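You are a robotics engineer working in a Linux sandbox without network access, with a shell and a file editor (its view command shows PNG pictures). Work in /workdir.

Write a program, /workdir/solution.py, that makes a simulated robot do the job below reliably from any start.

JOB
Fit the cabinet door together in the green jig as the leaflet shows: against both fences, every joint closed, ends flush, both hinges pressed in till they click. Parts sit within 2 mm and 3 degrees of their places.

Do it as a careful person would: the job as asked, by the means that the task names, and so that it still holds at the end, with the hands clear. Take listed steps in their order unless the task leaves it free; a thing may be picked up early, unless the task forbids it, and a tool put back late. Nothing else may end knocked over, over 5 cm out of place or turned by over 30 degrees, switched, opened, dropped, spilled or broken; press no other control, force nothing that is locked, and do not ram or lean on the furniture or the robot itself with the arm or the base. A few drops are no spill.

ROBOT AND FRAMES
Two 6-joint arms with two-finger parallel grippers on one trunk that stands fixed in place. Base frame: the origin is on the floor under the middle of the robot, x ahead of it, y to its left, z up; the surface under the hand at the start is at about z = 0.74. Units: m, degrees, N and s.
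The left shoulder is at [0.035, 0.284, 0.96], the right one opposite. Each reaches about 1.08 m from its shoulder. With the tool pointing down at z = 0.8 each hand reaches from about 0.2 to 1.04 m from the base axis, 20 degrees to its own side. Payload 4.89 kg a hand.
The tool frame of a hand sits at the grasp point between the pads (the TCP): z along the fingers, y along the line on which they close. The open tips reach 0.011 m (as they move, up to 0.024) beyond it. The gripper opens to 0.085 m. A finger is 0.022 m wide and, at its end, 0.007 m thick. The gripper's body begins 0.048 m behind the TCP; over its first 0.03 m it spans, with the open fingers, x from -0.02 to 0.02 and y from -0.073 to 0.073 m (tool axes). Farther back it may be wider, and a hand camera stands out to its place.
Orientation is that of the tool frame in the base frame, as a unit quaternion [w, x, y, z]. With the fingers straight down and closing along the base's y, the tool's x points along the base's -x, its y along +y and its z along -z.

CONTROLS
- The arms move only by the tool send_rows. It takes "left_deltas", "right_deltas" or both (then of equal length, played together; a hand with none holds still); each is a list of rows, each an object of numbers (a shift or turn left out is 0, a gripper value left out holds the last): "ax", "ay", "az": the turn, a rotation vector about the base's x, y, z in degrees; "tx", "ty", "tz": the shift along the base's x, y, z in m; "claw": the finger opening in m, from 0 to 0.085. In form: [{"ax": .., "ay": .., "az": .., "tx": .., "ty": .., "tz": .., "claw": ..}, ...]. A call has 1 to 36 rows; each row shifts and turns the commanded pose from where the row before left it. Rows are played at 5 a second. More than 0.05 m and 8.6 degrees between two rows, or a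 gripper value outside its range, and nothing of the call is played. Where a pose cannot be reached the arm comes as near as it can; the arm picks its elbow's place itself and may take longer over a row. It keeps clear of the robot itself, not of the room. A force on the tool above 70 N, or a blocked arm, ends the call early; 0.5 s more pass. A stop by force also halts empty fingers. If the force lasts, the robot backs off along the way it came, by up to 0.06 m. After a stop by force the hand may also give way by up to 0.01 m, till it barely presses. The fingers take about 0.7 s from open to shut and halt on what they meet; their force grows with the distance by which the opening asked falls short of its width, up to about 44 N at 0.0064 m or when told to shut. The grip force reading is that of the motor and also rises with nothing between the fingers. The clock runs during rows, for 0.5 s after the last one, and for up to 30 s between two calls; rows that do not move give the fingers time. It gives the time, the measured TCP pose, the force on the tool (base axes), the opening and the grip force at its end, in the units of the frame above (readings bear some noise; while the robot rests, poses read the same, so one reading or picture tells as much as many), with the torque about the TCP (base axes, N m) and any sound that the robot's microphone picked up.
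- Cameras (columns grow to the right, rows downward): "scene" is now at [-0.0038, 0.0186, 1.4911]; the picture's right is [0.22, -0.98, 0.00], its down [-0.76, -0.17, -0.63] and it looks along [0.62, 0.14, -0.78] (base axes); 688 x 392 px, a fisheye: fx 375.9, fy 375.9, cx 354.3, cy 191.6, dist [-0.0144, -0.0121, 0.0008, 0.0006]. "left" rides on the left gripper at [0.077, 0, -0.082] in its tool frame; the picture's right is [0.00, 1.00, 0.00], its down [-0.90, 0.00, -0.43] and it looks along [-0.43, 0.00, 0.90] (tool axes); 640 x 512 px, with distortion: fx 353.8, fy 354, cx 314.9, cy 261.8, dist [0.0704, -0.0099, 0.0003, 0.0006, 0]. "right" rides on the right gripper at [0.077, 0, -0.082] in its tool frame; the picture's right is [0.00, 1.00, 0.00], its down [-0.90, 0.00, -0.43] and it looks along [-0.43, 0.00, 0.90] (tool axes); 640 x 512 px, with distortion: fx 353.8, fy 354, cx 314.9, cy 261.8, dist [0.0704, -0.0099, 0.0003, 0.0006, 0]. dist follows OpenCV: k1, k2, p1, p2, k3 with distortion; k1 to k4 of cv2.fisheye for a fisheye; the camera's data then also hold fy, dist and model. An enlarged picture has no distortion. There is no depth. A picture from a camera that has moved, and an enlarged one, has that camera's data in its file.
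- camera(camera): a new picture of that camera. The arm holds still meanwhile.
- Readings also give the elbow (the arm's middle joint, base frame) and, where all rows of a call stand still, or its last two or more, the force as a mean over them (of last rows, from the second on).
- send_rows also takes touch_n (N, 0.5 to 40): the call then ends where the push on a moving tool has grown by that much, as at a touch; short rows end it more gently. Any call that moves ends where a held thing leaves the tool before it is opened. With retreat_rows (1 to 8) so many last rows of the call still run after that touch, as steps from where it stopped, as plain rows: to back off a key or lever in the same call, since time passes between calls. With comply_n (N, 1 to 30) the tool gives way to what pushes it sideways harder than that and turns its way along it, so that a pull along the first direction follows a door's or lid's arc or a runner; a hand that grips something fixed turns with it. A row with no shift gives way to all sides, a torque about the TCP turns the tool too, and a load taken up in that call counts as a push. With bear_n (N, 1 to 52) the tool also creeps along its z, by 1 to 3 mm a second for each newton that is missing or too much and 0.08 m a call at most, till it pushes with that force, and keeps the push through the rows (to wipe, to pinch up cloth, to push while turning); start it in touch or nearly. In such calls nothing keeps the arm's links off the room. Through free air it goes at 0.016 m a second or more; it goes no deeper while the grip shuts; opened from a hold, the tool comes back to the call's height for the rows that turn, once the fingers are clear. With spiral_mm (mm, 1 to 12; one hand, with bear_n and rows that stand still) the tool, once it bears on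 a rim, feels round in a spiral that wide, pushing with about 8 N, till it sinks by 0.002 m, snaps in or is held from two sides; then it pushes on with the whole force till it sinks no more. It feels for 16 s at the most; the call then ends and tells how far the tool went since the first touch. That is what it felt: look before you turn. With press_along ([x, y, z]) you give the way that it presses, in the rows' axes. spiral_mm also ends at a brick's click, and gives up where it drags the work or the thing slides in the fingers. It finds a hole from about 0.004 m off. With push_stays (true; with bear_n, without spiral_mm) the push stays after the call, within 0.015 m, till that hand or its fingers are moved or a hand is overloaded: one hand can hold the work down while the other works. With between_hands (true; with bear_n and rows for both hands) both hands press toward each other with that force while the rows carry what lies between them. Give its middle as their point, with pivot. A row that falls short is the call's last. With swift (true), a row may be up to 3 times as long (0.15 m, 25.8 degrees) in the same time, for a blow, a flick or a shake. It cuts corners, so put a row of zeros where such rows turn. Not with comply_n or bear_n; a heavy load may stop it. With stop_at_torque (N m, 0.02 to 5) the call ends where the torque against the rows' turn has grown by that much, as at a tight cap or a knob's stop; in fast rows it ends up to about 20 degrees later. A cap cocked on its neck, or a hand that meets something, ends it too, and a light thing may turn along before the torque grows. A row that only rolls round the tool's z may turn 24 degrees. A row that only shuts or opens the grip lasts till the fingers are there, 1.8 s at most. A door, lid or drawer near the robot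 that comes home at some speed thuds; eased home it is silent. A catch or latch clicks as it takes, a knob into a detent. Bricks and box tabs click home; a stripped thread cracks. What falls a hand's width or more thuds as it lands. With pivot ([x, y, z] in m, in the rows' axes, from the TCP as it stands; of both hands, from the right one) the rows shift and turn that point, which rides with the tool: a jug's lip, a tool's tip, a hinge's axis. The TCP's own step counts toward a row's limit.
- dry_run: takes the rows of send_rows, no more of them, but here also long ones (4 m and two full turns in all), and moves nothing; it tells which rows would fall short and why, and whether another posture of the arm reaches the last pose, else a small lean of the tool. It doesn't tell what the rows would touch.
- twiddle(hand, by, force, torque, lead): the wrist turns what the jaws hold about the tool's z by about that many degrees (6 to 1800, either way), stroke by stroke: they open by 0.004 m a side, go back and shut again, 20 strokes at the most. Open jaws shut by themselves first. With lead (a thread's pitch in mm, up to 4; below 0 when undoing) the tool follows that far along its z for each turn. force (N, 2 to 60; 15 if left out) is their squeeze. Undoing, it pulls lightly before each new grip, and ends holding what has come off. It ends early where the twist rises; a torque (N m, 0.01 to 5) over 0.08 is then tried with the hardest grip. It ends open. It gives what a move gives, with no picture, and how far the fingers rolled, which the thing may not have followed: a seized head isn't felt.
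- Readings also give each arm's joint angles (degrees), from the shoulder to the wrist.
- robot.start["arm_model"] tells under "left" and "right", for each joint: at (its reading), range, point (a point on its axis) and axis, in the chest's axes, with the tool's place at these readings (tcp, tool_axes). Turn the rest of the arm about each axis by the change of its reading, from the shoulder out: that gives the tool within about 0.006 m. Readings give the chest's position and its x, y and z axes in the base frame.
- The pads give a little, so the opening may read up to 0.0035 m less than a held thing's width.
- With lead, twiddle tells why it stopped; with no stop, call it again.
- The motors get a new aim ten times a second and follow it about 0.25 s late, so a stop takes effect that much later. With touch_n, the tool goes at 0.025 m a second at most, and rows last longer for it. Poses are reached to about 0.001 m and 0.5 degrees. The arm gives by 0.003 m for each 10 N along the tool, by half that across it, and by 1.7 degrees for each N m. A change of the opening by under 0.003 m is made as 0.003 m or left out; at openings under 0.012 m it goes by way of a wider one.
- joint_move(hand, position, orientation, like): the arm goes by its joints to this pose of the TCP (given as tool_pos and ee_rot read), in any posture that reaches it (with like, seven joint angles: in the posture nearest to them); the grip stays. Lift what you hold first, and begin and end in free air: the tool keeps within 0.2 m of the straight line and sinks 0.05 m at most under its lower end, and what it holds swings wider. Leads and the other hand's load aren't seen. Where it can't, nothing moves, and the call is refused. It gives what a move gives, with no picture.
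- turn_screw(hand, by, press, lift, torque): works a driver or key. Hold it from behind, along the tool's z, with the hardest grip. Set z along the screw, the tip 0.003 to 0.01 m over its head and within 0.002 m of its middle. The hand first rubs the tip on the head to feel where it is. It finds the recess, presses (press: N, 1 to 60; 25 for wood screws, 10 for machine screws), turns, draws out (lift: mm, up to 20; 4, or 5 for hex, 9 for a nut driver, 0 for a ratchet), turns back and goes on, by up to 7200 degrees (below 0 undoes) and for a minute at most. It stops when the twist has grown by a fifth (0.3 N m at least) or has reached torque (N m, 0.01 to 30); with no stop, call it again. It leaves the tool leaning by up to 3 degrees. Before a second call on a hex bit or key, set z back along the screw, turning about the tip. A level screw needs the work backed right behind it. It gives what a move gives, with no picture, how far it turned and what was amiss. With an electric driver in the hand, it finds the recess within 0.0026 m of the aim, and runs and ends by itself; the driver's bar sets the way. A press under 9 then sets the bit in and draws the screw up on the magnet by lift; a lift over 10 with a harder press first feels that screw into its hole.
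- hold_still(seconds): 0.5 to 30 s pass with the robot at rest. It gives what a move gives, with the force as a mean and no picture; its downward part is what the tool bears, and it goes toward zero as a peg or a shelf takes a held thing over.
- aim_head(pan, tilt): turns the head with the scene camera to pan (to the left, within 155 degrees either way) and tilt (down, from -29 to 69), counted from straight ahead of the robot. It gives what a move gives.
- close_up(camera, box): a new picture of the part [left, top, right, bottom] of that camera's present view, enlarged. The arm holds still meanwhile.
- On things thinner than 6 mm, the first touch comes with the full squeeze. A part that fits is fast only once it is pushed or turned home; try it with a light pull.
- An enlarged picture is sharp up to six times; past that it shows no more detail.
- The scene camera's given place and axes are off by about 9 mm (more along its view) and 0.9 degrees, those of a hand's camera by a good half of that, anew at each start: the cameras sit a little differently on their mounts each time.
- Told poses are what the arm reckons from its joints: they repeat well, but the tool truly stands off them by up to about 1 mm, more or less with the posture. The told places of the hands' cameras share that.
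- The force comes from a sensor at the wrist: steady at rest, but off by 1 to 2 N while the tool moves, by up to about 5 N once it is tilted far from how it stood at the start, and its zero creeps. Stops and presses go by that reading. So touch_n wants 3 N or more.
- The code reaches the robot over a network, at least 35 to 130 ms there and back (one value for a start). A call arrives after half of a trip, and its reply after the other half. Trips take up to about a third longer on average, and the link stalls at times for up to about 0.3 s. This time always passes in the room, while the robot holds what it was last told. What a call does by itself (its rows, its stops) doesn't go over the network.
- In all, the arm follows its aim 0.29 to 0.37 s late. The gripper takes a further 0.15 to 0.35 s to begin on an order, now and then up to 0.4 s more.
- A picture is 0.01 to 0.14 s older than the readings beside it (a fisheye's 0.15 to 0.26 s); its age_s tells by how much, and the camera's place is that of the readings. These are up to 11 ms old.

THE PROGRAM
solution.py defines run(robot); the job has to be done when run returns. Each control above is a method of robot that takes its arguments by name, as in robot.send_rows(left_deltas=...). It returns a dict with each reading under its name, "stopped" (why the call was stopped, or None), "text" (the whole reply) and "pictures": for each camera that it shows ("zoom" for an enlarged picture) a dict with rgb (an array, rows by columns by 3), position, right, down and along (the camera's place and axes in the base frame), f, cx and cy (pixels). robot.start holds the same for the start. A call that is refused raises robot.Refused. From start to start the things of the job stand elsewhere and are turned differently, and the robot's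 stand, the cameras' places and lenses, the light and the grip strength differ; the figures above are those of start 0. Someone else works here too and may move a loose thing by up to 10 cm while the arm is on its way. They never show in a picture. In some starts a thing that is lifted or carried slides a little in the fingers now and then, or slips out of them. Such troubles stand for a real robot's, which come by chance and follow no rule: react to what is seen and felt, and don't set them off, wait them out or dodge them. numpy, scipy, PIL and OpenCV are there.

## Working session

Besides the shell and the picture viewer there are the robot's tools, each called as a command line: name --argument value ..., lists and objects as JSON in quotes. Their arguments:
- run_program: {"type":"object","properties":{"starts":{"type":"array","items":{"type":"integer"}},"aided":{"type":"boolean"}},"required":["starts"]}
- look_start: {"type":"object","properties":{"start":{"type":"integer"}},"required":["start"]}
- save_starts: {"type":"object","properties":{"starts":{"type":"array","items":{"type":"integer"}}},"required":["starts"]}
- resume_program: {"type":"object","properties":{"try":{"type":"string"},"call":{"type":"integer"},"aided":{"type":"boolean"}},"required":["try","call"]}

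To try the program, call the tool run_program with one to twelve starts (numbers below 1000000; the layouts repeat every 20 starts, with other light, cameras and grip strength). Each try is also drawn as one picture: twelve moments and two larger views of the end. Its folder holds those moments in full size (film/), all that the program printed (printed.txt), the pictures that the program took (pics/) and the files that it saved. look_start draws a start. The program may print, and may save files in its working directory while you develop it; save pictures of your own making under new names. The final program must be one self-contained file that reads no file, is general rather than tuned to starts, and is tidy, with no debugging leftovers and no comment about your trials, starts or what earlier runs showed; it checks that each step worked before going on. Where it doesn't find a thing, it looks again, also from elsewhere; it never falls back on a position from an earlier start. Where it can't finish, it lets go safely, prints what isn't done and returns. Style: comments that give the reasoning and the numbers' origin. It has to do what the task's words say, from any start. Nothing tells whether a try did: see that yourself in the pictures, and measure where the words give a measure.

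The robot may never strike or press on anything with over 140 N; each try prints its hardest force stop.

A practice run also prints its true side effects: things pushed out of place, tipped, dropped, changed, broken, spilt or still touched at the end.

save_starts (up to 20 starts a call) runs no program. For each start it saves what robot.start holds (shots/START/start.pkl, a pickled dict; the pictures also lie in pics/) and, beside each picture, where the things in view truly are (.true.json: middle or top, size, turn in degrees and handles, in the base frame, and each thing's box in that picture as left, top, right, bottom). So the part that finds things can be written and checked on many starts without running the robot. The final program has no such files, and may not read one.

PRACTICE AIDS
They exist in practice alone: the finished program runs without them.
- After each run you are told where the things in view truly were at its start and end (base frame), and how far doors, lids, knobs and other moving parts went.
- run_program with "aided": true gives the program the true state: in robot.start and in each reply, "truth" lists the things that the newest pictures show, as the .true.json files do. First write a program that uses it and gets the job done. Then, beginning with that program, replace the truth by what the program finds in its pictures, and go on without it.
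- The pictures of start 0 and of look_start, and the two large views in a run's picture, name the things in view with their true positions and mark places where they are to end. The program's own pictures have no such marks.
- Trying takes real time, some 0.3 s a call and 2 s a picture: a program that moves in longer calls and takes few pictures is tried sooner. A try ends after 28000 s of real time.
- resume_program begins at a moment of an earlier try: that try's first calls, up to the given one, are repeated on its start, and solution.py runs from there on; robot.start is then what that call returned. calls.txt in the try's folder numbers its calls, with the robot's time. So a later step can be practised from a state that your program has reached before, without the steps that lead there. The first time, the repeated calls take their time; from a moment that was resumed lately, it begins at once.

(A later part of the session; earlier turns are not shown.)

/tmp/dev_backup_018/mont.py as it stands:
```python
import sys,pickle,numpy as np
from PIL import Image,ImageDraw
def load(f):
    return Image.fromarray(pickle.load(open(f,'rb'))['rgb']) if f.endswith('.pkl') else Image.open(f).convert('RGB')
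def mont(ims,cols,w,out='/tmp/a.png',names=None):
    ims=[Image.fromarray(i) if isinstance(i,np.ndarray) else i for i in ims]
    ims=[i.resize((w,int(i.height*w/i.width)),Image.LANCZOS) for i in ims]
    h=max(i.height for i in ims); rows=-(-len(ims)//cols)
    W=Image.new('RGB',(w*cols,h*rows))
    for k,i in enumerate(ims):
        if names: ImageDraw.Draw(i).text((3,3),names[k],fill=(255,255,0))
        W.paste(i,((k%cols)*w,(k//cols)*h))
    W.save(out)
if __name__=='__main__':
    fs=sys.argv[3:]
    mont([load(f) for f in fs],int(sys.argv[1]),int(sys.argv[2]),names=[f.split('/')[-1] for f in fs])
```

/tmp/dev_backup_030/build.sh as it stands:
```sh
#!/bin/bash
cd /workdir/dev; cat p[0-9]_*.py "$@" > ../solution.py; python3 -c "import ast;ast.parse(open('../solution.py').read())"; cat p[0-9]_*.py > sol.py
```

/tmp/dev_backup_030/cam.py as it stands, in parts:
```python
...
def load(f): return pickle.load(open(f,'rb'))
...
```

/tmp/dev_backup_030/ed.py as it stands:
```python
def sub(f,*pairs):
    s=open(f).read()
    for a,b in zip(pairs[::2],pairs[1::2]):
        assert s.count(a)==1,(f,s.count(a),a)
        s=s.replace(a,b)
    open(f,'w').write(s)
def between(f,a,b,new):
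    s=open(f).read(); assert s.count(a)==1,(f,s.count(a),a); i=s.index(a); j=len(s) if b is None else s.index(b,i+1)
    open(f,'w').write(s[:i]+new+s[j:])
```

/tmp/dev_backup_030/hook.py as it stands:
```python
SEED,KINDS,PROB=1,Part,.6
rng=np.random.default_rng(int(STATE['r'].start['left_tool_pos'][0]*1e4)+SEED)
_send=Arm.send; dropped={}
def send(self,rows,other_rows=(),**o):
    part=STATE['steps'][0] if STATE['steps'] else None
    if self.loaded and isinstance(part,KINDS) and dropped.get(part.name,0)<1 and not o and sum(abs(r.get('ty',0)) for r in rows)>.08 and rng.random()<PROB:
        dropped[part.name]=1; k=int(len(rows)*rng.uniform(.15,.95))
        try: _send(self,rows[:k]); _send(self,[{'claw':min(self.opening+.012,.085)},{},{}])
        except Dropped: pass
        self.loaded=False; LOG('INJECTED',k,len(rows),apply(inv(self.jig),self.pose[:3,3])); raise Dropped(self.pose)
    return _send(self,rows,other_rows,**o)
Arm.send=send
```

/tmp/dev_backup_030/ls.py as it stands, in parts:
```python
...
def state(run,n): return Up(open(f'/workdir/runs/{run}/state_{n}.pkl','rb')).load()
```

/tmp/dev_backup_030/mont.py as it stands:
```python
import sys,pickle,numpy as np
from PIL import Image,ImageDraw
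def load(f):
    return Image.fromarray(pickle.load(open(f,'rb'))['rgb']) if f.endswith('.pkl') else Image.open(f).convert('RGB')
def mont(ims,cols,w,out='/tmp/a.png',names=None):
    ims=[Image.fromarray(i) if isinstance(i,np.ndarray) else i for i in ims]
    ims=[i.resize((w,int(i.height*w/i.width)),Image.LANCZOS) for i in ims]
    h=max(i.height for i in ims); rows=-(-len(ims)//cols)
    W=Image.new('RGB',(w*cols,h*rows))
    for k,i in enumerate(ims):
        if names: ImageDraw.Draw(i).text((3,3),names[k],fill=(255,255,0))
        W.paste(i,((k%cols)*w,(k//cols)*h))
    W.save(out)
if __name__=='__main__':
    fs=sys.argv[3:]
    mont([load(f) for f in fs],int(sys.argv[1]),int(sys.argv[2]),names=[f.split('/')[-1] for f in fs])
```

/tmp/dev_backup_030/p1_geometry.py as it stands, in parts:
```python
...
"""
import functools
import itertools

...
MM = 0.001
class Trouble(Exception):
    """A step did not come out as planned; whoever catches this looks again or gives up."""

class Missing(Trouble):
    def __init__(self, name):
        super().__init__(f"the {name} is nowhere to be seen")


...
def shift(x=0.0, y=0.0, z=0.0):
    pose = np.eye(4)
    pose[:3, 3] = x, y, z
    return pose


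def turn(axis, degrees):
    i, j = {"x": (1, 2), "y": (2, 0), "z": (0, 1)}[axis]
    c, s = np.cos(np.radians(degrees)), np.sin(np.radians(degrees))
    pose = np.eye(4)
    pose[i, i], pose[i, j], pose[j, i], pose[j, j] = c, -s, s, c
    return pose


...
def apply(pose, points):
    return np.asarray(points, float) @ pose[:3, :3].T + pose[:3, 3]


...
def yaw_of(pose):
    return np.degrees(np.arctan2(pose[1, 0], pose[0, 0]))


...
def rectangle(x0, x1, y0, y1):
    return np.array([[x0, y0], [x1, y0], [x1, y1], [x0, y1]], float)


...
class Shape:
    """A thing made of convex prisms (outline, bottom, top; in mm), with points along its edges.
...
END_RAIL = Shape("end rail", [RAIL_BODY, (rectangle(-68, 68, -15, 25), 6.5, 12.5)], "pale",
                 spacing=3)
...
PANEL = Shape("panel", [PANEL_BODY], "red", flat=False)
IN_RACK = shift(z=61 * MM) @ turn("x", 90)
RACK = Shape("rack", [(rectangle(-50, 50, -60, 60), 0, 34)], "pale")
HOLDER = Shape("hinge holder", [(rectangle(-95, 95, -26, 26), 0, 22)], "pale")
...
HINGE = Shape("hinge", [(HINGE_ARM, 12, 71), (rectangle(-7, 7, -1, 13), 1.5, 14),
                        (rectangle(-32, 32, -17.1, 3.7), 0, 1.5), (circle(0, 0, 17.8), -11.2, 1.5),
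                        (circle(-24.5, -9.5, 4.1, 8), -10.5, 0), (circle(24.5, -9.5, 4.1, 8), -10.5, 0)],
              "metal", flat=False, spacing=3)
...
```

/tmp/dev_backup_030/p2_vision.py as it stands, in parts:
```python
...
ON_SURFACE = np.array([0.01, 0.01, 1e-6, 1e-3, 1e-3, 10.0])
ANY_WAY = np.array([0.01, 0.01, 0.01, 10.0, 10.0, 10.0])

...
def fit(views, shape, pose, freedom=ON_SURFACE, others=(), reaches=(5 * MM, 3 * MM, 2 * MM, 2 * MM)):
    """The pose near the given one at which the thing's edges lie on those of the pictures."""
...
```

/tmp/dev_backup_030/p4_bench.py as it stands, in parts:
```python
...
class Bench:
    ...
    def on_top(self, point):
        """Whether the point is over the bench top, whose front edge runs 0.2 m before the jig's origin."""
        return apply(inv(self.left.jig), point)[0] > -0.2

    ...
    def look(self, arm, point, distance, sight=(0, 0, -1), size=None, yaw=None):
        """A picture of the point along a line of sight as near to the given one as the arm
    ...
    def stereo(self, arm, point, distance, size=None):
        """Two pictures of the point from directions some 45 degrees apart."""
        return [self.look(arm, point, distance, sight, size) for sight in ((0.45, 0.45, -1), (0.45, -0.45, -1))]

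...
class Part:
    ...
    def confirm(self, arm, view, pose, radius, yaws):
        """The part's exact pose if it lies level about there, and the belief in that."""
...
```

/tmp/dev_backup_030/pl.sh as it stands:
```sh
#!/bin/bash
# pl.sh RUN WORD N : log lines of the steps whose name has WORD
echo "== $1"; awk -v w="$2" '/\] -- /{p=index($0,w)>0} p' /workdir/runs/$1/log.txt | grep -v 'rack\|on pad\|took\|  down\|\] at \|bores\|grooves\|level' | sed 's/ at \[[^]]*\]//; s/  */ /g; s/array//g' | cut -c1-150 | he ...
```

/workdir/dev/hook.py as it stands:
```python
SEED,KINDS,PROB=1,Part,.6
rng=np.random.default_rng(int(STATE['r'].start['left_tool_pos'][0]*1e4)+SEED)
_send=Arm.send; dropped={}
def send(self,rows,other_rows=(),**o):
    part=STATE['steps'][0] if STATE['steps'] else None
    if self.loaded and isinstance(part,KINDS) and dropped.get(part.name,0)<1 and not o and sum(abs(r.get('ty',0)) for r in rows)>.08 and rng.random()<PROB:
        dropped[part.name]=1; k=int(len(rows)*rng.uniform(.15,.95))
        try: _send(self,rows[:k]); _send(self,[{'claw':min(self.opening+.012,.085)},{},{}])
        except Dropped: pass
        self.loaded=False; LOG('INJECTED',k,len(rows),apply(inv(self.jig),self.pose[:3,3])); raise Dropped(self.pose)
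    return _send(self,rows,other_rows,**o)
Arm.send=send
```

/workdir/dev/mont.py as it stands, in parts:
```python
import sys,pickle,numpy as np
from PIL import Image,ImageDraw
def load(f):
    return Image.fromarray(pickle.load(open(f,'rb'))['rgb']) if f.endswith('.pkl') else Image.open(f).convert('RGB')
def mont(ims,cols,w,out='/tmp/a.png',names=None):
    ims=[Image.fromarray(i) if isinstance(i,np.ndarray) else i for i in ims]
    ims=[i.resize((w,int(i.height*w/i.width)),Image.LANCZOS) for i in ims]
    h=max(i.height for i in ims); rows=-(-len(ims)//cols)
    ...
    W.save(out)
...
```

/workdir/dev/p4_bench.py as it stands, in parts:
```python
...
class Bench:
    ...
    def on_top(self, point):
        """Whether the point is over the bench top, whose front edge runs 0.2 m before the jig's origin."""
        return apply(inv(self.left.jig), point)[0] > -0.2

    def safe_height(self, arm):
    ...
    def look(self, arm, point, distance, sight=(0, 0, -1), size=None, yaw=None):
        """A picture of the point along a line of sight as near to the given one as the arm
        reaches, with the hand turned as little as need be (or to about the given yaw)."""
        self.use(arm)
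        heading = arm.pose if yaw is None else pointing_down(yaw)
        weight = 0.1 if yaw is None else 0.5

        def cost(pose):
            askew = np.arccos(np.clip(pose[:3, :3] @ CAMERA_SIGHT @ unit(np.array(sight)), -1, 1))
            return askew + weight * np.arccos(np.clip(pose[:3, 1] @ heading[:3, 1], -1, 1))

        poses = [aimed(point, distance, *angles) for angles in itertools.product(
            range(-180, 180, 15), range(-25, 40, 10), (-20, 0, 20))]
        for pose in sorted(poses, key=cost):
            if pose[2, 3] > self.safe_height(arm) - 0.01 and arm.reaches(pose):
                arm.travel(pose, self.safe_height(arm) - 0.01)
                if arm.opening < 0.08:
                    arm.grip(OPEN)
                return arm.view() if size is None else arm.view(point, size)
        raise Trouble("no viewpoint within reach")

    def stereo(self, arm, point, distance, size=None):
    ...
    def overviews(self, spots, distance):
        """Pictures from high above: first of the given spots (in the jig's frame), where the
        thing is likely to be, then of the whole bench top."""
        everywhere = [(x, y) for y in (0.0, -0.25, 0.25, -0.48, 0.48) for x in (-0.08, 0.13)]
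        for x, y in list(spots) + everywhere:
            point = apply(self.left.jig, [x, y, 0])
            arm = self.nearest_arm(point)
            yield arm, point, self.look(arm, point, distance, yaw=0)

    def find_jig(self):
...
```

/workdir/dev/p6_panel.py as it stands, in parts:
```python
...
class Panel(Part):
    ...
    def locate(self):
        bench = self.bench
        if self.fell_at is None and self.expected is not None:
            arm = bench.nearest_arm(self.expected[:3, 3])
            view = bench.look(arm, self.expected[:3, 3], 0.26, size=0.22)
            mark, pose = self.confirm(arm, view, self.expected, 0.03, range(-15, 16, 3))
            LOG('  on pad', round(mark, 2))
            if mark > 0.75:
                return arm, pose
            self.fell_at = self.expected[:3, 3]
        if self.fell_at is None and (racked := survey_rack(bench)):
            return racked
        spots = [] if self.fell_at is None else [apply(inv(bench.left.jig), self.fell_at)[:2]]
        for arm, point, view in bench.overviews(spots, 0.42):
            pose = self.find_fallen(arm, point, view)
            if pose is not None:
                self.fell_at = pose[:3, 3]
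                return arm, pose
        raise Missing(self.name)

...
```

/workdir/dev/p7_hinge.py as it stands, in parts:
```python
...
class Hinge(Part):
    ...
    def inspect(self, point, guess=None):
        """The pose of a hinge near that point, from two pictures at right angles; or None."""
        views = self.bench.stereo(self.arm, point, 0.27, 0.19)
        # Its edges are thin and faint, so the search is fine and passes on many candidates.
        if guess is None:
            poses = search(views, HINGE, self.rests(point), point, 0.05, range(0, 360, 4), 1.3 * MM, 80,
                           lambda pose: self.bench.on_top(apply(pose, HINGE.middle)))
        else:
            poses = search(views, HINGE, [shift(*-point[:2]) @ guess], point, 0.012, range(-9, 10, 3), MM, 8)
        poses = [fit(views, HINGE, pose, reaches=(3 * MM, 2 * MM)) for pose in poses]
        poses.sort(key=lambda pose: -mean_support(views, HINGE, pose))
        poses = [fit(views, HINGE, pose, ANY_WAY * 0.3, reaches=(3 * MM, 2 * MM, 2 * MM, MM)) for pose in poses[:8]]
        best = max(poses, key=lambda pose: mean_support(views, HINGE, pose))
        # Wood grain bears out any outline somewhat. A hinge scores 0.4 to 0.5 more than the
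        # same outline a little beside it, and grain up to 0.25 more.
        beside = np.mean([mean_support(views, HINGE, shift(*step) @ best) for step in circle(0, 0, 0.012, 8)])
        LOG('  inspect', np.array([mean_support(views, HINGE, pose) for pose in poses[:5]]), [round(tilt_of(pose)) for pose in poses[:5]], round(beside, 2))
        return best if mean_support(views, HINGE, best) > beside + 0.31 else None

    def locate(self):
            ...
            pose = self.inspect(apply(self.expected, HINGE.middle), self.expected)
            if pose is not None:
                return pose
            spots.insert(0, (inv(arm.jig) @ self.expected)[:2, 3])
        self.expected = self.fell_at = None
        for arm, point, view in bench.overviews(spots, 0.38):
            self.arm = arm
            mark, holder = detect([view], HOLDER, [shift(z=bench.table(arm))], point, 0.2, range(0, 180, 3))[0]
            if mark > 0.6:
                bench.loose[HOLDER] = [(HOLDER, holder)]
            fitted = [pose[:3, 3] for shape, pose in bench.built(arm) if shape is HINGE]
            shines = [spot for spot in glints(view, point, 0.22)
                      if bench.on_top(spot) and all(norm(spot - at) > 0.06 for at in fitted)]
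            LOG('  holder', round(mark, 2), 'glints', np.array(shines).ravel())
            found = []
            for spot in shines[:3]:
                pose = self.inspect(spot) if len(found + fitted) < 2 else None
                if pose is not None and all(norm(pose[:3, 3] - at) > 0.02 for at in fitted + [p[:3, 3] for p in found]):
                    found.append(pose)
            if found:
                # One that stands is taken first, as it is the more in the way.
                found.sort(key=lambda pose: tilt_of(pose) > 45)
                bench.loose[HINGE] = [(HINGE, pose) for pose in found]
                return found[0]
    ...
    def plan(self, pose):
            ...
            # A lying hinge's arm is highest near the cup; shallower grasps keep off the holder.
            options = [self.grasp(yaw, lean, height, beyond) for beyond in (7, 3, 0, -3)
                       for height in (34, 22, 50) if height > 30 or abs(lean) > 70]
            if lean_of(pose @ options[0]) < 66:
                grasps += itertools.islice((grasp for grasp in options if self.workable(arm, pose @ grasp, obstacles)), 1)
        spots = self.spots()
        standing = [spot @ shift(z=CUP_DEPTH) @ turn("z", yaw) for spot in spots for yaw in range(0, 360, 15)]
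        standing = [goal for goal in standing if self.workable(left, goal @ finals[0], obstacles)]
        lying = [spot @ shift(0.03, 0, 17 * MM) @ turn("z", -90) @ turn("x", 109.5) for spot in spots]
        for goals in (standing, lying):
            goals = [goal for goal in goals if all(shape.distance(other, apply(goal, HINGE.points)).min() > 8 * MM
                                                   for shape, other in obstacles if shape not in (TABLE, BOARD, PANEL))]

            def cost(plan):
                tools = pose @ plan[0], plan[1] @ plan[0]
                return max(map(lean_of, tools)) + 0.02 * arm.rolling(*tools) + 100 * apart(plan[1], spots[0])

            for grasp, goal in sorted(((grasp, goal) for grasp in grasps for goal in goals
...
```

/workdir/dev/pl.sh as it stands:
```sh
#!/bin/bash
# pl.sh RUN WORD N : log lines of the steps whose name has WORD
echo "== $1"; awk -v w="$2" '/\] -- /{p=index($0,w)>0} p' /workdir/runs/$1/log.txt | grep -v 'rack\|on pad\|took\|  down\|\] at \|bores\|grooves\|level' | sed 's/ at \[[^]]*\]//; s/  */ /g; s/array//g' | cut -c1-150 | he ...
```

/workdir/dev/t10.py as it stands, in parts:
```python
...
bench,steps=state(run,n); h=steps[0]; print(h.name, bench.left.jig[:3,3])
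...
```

View /tmp/a.png

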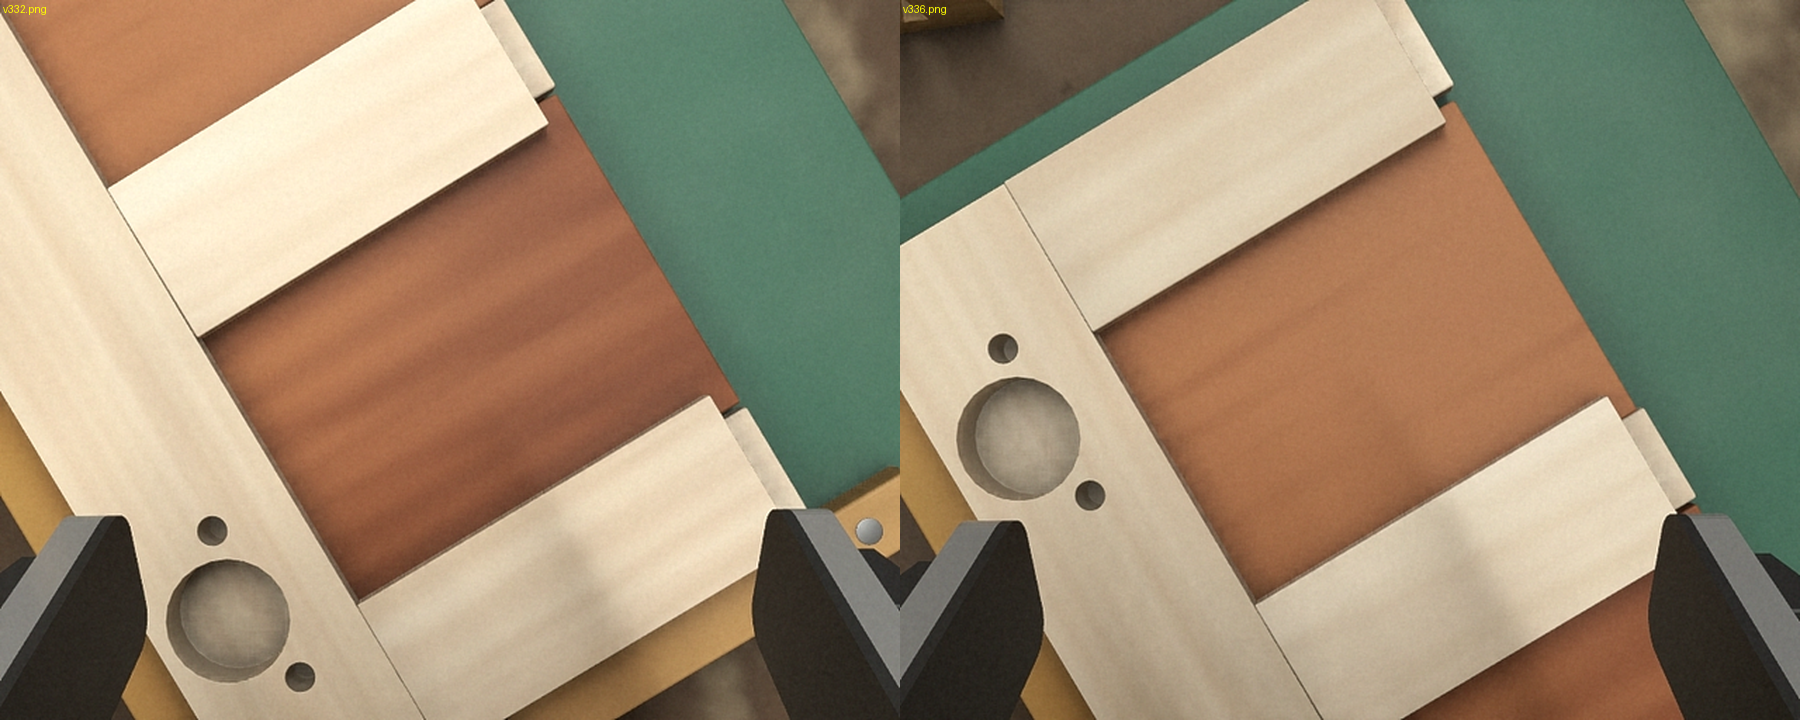

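```bash
cd /workdir/dev; cp -r /workdir/dev /tmp/dev_backup_031; cat > q.py <<'EOF'
from ed import *
sub('p1_geometry.py','''IN_RACK = shift''','''PANEL_MARGIN = Shape("what shows of a panel between the tenons", [(rectangle(-66.5, -61.5, -53, 53), 0, 6)],
                     "red", spacing=0.5)
IN_RACK = shift''')
sub('p2_vision.py','''ANY_WAY = np.array''','''ALONG_Y = np.array([1e-6, 0.01, 1e-6, 1e-3, 1e-3, 1e-3])
ANY_WAY = np.array''')
sub('p6_panel.py','''            if mark > 0.75:
                return arm, pose
''','''            if mark > 0.75:
                if any(part.place[1, 3] < self.place[1, 3] and part.shape is END_RAIL for part in bench.fitted):
                    # Between two rails only its corners tell whether a rail has taken it along.
                    pose = fit([view], PANEL_MARGIN, pose, ALONG_Y, reaches=(3 * MM, 2 * MM, MM))
                return arm, pose
''')
sub('p4_bench.py','''        """Whether the point is over the bench top, whose front edge runs 0.2 m before the jig's origin."""
        return apply(inv(self.left.jig), point)[0] > -0.2
''','''        """Whether the point is over the free bench top: its front edge runs 0.2 m before the
        jig's origin, and the leaflet's foot as far behind."""
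        x, y, _ = apply(inv(self.left.jig), point)
        return -0.2 < x < (0.2 if abs(y) < 0.35 else 0.35)
''','''        raise Trouble("no viewpoint within reach")
''','''        raise OutOfSight("no viewpoint is within reach")
''','''            yield arm, point, self.look(arm, point, distance, yaw=0)
''','''            with contextlib.suppress(OutOfSight):
                yield arm, point, self.look(arm, point, distance, yaw=0)
''')
sub('p1_geometry.py','''import functools
''','''import contextlib
import functools
''','''class Missing(Trouble):''','''class OutOfSight(Trouble):
    """The arm cannot bring its camera to a place."""


class Missing(Trouble):''')
sub('p7_hinge.py','''        views = self.bench.stereo(self.arm, point, 0.27, 0.19)
''','''        try:
            views = self.bench.stereo(self.arm, point, 0.27, 0.19)
        except OutOfSight:
            return None
''','''shines[:3]''','''shines[:4]''','''            if mark > 0.6:
                bench.loose[HOLDER]''','''            if mark > 0.6 and bench.on_top(holder[:3, 3]):
                bench.loose[HOLDER]''','''        lying = [spot @ shift(0.03, 0, 17 * MM) @ turn("z", -90) @ turn("x", 109.5) for spot in spots]
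''','''        rest = turn("z", 180 - yaw_of(pose @ turn("y", -90))) @ shift(*-apply(pose, HINGE.middle)) @ pose
        rest = shift(z=-apply(rest, HINGE.skeleton)[:, 2].min()) @ rest
        lying = [spot @ turn("z", yaw) @ rest for spot in spots for yaw in (0, 45, -45)]
''')
EOF
python3 q.py; ./build.sh d_run.py; timeout 500 python3 t10.py 031_start9 553
cat > t11.py <<'EOF'
import sys,re,glob
from ls import *
sol.LOG=lambda *a: None
for d in sorted(glob.glob('../runs/0[23]*')):
    run=d.split('/')[-1]
    try: L=open(d+'/log.txt').read().splitlines()
    except: continue
    for i,l in enumerate(L):
        m=re.match(r'\[(\d+) .*panel \w+ miss \[ *\S+ +-?0\. ',l)
        if not m or 'err' not in l: continue
        n=int(m[1]); s=int(re.match(r'\[(\d+)',L[i-2])[1])
        try: bench,steps=state(run,s); v=load(run,n)
        except Exception as e: continue
        arm=getattr(bench,v.info['hand']); p=steps[0]
        mark,pose=p.confirm(arm,v,p.expected,.03,range(-15,16,3))
        q=fit([v],PANEL_MARGIN,pose,ALONG_Y,reaches=(3*MM,2*MM,MM))
        T=min([t for t in v.info['truth'] if t['name']=='door panel'],key=lambda t:norm(q[:3,3]-t['centre']))
        ty=(T['centre'][1]-p.place[1,3]); ty-=round(ty/.05)*.05
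        print(run,n,p.name,'seen',round((q-arm.jig@p.place)[1,3]*1e3,2),'true',round(ty*1e3,1))
EOF
python3 t11.py
```

```text
second hinge [0.83 0.1  0.75]
0.17 -0.04 0.004 90 145 dir [ 0.6 -0.8] [False, False] 0.4
0.18 -0.29 0.022 109.5 0 dir [-0.1 -0.9] [False, True] 0.6
0.17 -0.19 -0.012 108 90 dir [-0.2 -0.9] [False, True] 0.6
0.09 -0.29 0.021 109.5 0 dir [-0.1  0.9] [False, True] 0.5
0.16 -0.25 -0.012 90 -145 dir [-0.8 -0.5] [False, False] 0.7
0.15 -0.14 0.017 109.5 0 dir [0.9 0.2] [False, False] 0.4
0.14 -0.26 0.022 108 -90 dir [0.6 0.7] [False, True] 0.5
0.15 0.07 0.008 90 145 dir [-0. -1.] [False, False] 0.4
0.9428571428571428
026_start15 264 first panel seen 0.6 true -0.0
026_start15 268 second panel seen 0.3 true 0.0
031_start0 164 first panel seen 0.14 true -0.0
031_start0 412 first panel seen 0.26 true -0.0
031_start0 416 second panel seen 0.31 true 17.0
031_start16 332 first panel seen 0.54 true -0.0
031_start16 336 second panel seen 2.1 true 2.0
031_start3 297 first panel seen -0.26 true 0.0
031_start3 301 second panel seen -0.06 true -1.0
031_start9 391 first panel seen 0.19 true 0.0
031_start9 395 second panel seen 0.35 true 0.0
```

```bash
cd /workdir/dev; timeout 400 python3 t10.py 031_start16 487; (echo "SEED,KINDS,PROB=2,Part,.6"; cat hook_drop.txt) > hook.py; ./build.sh d_run.py
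```

```text
second hinge [0.72 0.05 0.75]
0.18 -0.29 -0.012 109.5 0 dir [-0.1 -0.9] [False, True] 0.8
0.17 -0.19 -0.012 108 90 dir [-0.2 -0.9] [False, True] 0.8
0.16 -0.25 0.021 90 -145 dir [-0.8 -0.5] [False, True] 0.9
0.15 -0.14 0.017 109.5 0 dir [0.9 0.2] [False, True] 0.5
0.14 -0.26 0.021 108 -90 dir [0.6 0.7] [False, True] 0.5
1.0
```

run_program --starts '[9,16,2,13]' --aided true

```text
start 9: the program ran to its end; ended at 1004 s after 562 calls; force stops 0; side effects: none; picture: runs/032_start9/film.png
truly, at the start (base frame, m): bored stile middle [0.837, 0.333, 0.749], turned 1.0 degrees; plain stile middle [0.872, 0.442, 0.749], turned 1.0 degrees; end rail middle [0.799, -0.219, 0.749], turned -21.0 degrees; middle rail middle [0.641, -0.121, 0.749], turned 4.0 degrees; end rail middle [0.71, -0.384, 0.749], turned -17.0 degrees; door panel middle [0.939, -0.245, 0.801], turned 0.0 degrees; door panel middle [1.009, -0.239, 0.801], turned 0.0 degrees; press-in hinge middle [0.705, 0.511, 0.749], turned 23.0 degrees; press-in hinge middle [0.842, 0.612, 0.749], turned 62.0 degrees; panel holder middle [0.974, -0.242, 0.757], turned -85.0 degrees; hinge holder middle [0.82, 0.53, 0.751], turned 0.0 degrees
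truly, at the end (base frame, m): bored stile middle [0.912, 0.099, 0.761], turned -90.0 degrees; plain stile middle [0.738, 0.1, 0.761], turned -90.0 degrees; end rail middle [0.825, 0.24, 0.761], turned -90.0 degrees; middle rail middle [0.825, 0.1, 0.761], turned 90.0 degrees; end rail middle [0.825, -0.041, 0.761], turned 90.0 degrees; door panel middle [0.824, 0.17, 0.761], turned -90.0 degrees; door panel middle [0.825, 0.029, 0.761], turned -91.0 degrees; press-in hinge middle [0.919, -0.001, 0.802], turned -90.0 degrees; press-in hinge middle [0.919, 0.199, 0.802], turned -90.0 degrees; hinge holder middle [0.822, 0.53, 0.751], turned 0.0 degrees
bored stile: a part slipped out of the fingers
first end rail: a part slipped out of the fingers
first panel: a part slipped out of the fingers
second end rail: a part slipped out of the fingers
second hinge: a part slipped out of the fingers

start 16: the program ran to its end; ended at 1054 s after 583 calls; force stops 0; side effects: none; picture: runs/032_start16/film.png
truly, at the start (base frame, m): bored stile middle [0.753, 0.311, 0.749], turned -9.0 degrees; plain stile middle [0.701, 0.415, 0.749], turned 1.0 degrees; end rail middle [0.603, -0.213, 0.749], turned -112.0 degrees; middle rail middle [0.867, -0.406, 0.749], turned 109.0 degrees; end rail middle [0.619, -0.412, 0.749], turned -117.0 degrees; door panel middle [0.768, -0.228, 0.801], turned 0.0 degrees; door panel middle [0.833, -0.254, 0.801], turned 0.0 degrees; press-in hinge middle [0.823, 0.589, 0.749], turned -110.0 degrees; press-in hinge middle [0.953, 0.497, 0.749], turned 9.0 degrees; hinge holder middle [0.817, 0.508, 0.751], turned 3.0 degrees; panel holder middle [0.801, -0.241, 0.757], turned -112.0 degrees; leaflet middle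 [1.048, 0.114, 0.873], turned -91.0 degrees
truly, at the end (base frame, m): bored stile middle [0.812, 0.05, 0.761], turned -90.0 degrees; plain stile middle [0.638, 0.05, 0.761], turned -90.0 degrees; end rail middle [0.725, 0.19, 0.761], turned -90.0 degrees; middle rail middle [0.725, 0.049, 0.761], turned 90.0 degrees; end rail middle [0.725, -0.09, 0.761], turned 90.0 degrees; door panel middle [0.724, 0.12, 0.761], turned -90.0 degrees; door panel middle [0.724, -0.02, 0.761], turned -90.0 degrees; press-in hinge middle [0.819, -0.05, 0.802], turned -90.0 degrees; press-in hinge middle [0.819, 0.15, 0.802], turned -90.0 degrees; panel holder middle [0.801, -0.241, 0.757], turned -112.0 degrees; hinge holder middle [0.817, 0.508, 0.751], turned 3.0 degrees
bored stile: a part slipped out of the fingers
first end rail: a part slipped out of the fingers
second panel: a part slipped out of the fingers
second end rail: a part slipped out of the fingers
first hinge: a part slipped out of the fingers
second hinge: a part slipped out of the fingers

start 2: the program ran to its end; ended at 961 s after 555 calls; force stops 0; side effects: none; picture: runs/032_start2/film.png
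truly, at the start (base frame, m): bored stile middle [0.743, 0.386, 0.749], turned 1.0 degrees; plain stile middle [0.773, 0.497, 0.749], turned -2.0 degrees; end rail middle [0.671, -0.201, 0.749], turned -87.0 degrees; middle rail middle [0.668, -0.105, 0.749], turned 99.0 degrees; end rail middle [0.707, -0.382, 0.749], turned -98.0 degrees; door panel middle [0.818, -0.207, 0.801], turned 0.0 degrees; door panel middle [0.877, -0.169, 0.801], turned 0.0 degrees; press-in hinge middle [0.724, 0.66, 0.749], turned -89.0 degrees; press-in hinge middle [0.891, 0.642, 0.759], turned -73.0 degrees; panel holder middle [0.847, -0.188, 0.757], turned -56.0 degrees
truly, at the end (base frame, m): bored stile middle [0.862, 0.15, 0.761], turned -90.0 degrees; plain stile middle [0.688, 0.15, 0.761], turned -90.0 degrees; end rail middle [0.775, 0.29, 0.761], turned -90.0 degrees; middle rail middle [0.775, 0.149, 0.761], turned 90.0 degrees; end rail middle [0.775, 0.01, 0.761], turned 90.0 degrees; door panel middle [0.775, 0.22, 0.761], turned 91.0 degrees; door panel middle [0.774, 0.08, 0.761], turned -90.0 degrees; press-in hinge middle [0.869, 0.05, 0.802], turned -90.0 degrees; press-in hinge middle [0.869, 0.25, 0.802], turned -90.0 degrees; hinge holder middle [0.799, 0.603, 0.751], turned 8.0 degrees; panel holder middle [0.847, -0.188, 0.757], turned -56.0 degrees
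bored stile: a part slipped out of the fingers
first end rail: a part slipped out of the fingers
first panel: a part slipped out of the fingers

start 13: the program ran to its end; ended at 1305 s after 671 calls; force stops 0; side effects: none; picture: runs/032_start13/film.png
truly, at the start (base frame, m): bored stile middle [0.778, 0.209, 0.749], turned -6.0 degrees; plain stile middle [0.798, 0.304, 0.749], turned 2.0 degrees; end rail middle [0.683, -0.402, 0.749], turned -102.0 degrees; middle rail middle [0.689, -0.292, 0.749], turned -101.0 degrees; end rail middle [0.777, -0.529, 0.749], turned 67.0 degrees; door panel middle [0.847, -0.369, 0.801], turned -90.0 degrees; door panel middle [0.911, -0.397, 0.801], turned -90.0 degrees; press-in hinge middle [0.72, 0.467, 0.749], turned 125.0 degrees; press-in hinge middle [0.867, 0.518, 0.749], turned 40.0 degrees; panel holder middle [0.879, -0.383, 0.757], turned -114.0 degrees
truly, at the end (base frame, m): bored stile middle [0.862, -0.05, 0.761], turned -90.0 degrees; plain stile middle [0.688, -0.05, 0.761], turned -90.0 degrees; end rail middle [0.775, 0.09, 0.761], turned -90.0 degrees; middle rail middle [0.775, -0.051, 0.761], turned -90.0 degrees; end rail middle [0.775, -0.19, 0.761], turned 90.0 degrees; door panel middle [0.777, 0.02, 0.761], turned -90.0 degrees; door panel middle [0.775, -0.12, 0.761], turned -90.0 degrees; press-in hinge middle [0.825, 0.434, 0.763], turned -147.0 degrees; press-in hinge middle [0.869, -0.15, 0.802], turned -90.0 degrees; hinge holder middle [0.79, 0.423, 0.751], turned 24.0 degrees
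middle rail: a part slipped out of the fingers
second end rail: a part slipped out of the fingers
plain stile: a part slipped out of the fingers
first hinge: a part slipped out of the fingers
second hinge: a part slipped out of the fingers
second hinge: the second hinge is nowhere to be seen
second hinge: the second hinge is nowhere to be seen
the second hinge is nowhere to be seen
```

```bash
cd /workdir/dev; ./pl.sh 032_start13 hinge 70 | cut -c1-170
```

```text
== 032_start13
[354 597s] -- first hinge
[356 601s] holder 0.93 glints [0.85 0.54 0.75 0.7 0.45 0.75]
[360 607s] inspect [0.75 0.52 0.5 0.39 0.42] [110, 95, 110, 90, 93] 0.24
[364 617s] inspect [0.76 0.46 0.45 0.41 0.43] [110, 90, 109, 1, 90] 0.23
[364 617s] first hinge yaw 40.1 tilt 110.5 err [-0.33 -0.12 0.87] true yaw 40.0 tilt 110
[364 617s] plan 110 0 0 -45
[366 623s] last look 0.75
[373 638s] INJECTED 16 19 [-0.05 0.26 0.09]
[373 638s] TROUBLE a part slipped out of the fingers
[373 638s] -- first hinge
[378 647s] holder 0.68 glints [0.7 0.16 0.75 0.71 0.43 0.75 0.89 0.06 0.75]
[382 652s] inspect [0.68 0.56 0.57 0.47 0.51] [110, 109, 110, 110, 109] 0.29
[386 661s] inspect [0.76 0.46 0.51 0.45 0.43] [110, 108, 96, 91, 108] 0.25
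[386 661s] first hinge yaw -81.0 tilt 109.9 err [0.06 0.3 0.38] true yaw -80.0 tilt 110
[386 661s] plan 0 50 60 -45
[388 670s] last look 0.74
[397 692s] -- first hinge
[402 700s] inspect [0.65 0.4 0.39 0.35 0.32] [1, 1, 3, 1, 1] 0.21
[402 700s] first hinge yaw -45.0 tilt 0.6 err [-1.17 0.71 0.35] true yaw -45.0 tilt 0
[404 704s] last look 0.66
[409 714s] in hand [ 0.43 0.03 -0.55 -0.16 -0.07 0.24] 0.68 bore [1.14 0.89] 0.88
[414 723s] sank 9.1 rim 4.0 [ -0.33 0.06 -13.12 -0.03 -0.24 0.07]
[423 737s] KEY heard snap
[423 737s] pressed [-1.16 -0.1 -0.07] [-10.4 5.6 39.7] snap
[424 738s] STOPPED stopped in row 4 (left hand): the held thing left the tool; the commanded pose is now the measured one
[425 740s] -- second hinge
[428 747s] holder 0.93 glints [0.7 0.45 0.75]
[432 752s] inspect [0.72 0.44 0.44 0.42 0.45] [110, 93, 94, 110, 110] 0.24
[432 752s] second hinge yaw 125.0 tilt 110.0 err [0.05 0.22 1.03] true yaw 125.0 tilt 110
[432 752s] plan 110 0 0 -135
[434 760s] last look 0.75
[441 772s] INJECTED 4 20 [-0.05 0.51 0.11]
[441 772s] TROUBLE a part slipped out of the fingers
[441 772s] -- second hinge
[446 779s] holder 0.87 glints [0.84 0.41 0.75]
[450 784s] inspect [0.5 0.45 0.43 0.43 0.45] [92, 89, 111, 91, 113] 0.27
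[452 790s] holder 0.89 glints [0.84 0.41 0.75]
[456 795s] inspect [0.53 0.46 0.48 0.47 0.43] [93, 89, 111, 109, 91] 0.27
[458 801s] holder 0.88 glints [0.84 0.41 0.75 0.85 0.03 0.75 0.69 0.12 0.75]
[462 806s] inspect [0.5 0.43 0.44 0.45 0.41] [91, 112, 91, 92, 90] 0.27
[466 816s] inspect [0.31 0.32 0.39 0.34 0.36] [111, 110, 111, 110, 109] 0.11
[470 828s] inspect [0.35 0.33 0.35 0.34 0.34] [1, 1, 107, 1, 107] 0.11
[472 837s] holder 0.48 glints [ 0.91 0.05 0.75 0.6 -0.27 0.75 0.64 -0.23 0.75]
[476 844s] inspect [0.31 0.37 0.34 0.27 0.32] [109, 1, 1, 110, 0] 0.14
[480 857s] inspect [0.35 0.36 0.35 0.35 0.37] [90, 90, 89, 92, 88] 0.19
[484 865s] inspect [0.34 0.36 0.35 0.31 0.33] [0, 109, 109, 0, 0] 0.16
[487 879s] holder 0.64 glints [ 0.89 0.06 0.75 0.9 -0.03 0.75]
[491 885s] inspect [0.32 0.31 0.3 0.31 0.3 ] [90, 109, 1, 88, 109] 0.09
[495 898s] inspect [0.32 0.3 0.26 0.26 0.25] [112, 112, 109, 110, 112] 0.08
[497 908s] holder 0.63 glints [ 0.64 -0.23 0.75 0.6 -0.27 0.75]
[501 914s] inspect [0.31 0.28 0.28 0.25 0.27] [109, 108, 112, 110, 112] 0.15
[505 925s] inspect [0.32 0.31 0.32 0.31 0.31] [90, 90, 90, 90, 89] 0.14
[507 932s] holder 0.64 glints []
[510 937s] holder 0.65 glints [0.91 0.04 0.75 0.69 0.12 0.75 0.7 0.26 0.75 0.76 0.17 0.75 0.6 0.13 0.75]
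[514 944s] inspect [0.31 0.31 0.35 0.33 0.34] [109, 1, 1, 0, 1] 0.13
[518 956s] inspect [0.37 0.36 0.34 0.35 0.34] [1, 1, 2, 1, 108] 0.1
[522 967s] inspect [0.19 0.19 0.19 0.19 0.19] [108, 108, 108, 108, 109] 0.14
[526 976s] inspect [0.44 0.38 0.38 0.37 0.37] [93, 92, 107, 108, 107] 0.15
[528 981s] holder 0.65 glints [0.83 0.42 0.75 0.89 0.04 0.75 0.68 0.12 0.75]
[532 986s] inspect [0.49 0.45 0.46 0.44 0.44] [91, 90, 93, 108, 109] 0.27
[536 995s] inspect [0.34 0.38 0.32 0.32 0.34] [1, 90, 1, 1, 2] 0.11
[540 1007s] inspect [0.34 0.34 0.33 0.33 0.33] [0, 0, 108, 1, 91] 0.11
[543 1018s] holder 0.47 glints [ 0.6 -0.67 0.75]
[547 1024s] inspect [0.25 0.26 0.26 0.25 0.25] [90, 89, 89, 91, 88] 0.14
[549 1030s] holder 0.41 glints []
[552 1035s] holder 0.87 glints [0.85 0.41 0.75]
[556 1040s] inspect [0.46 0.47 0.44 0.4 0.42] [89, 109, 95, 1, 91] 0.26
[558 1046s] holder 0.88 glints [0.84 0.41 0.75]
[562 1051s] inspect [0.47 0.49 0.44 0.42 0.42] [89, 91, 108, 90, 89] 0.28
[562 1051s] TROUBLE the second hinge is nowhere to be seen
```

```bash
cd /workdir/dev; R=../runs/032_start13; python3 mont.py 3 640 $R/v446.png $R/v448.png $R/v450.png $R/v458.png $R/v510.png $R/v472.png
```

```text
(no output)
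```

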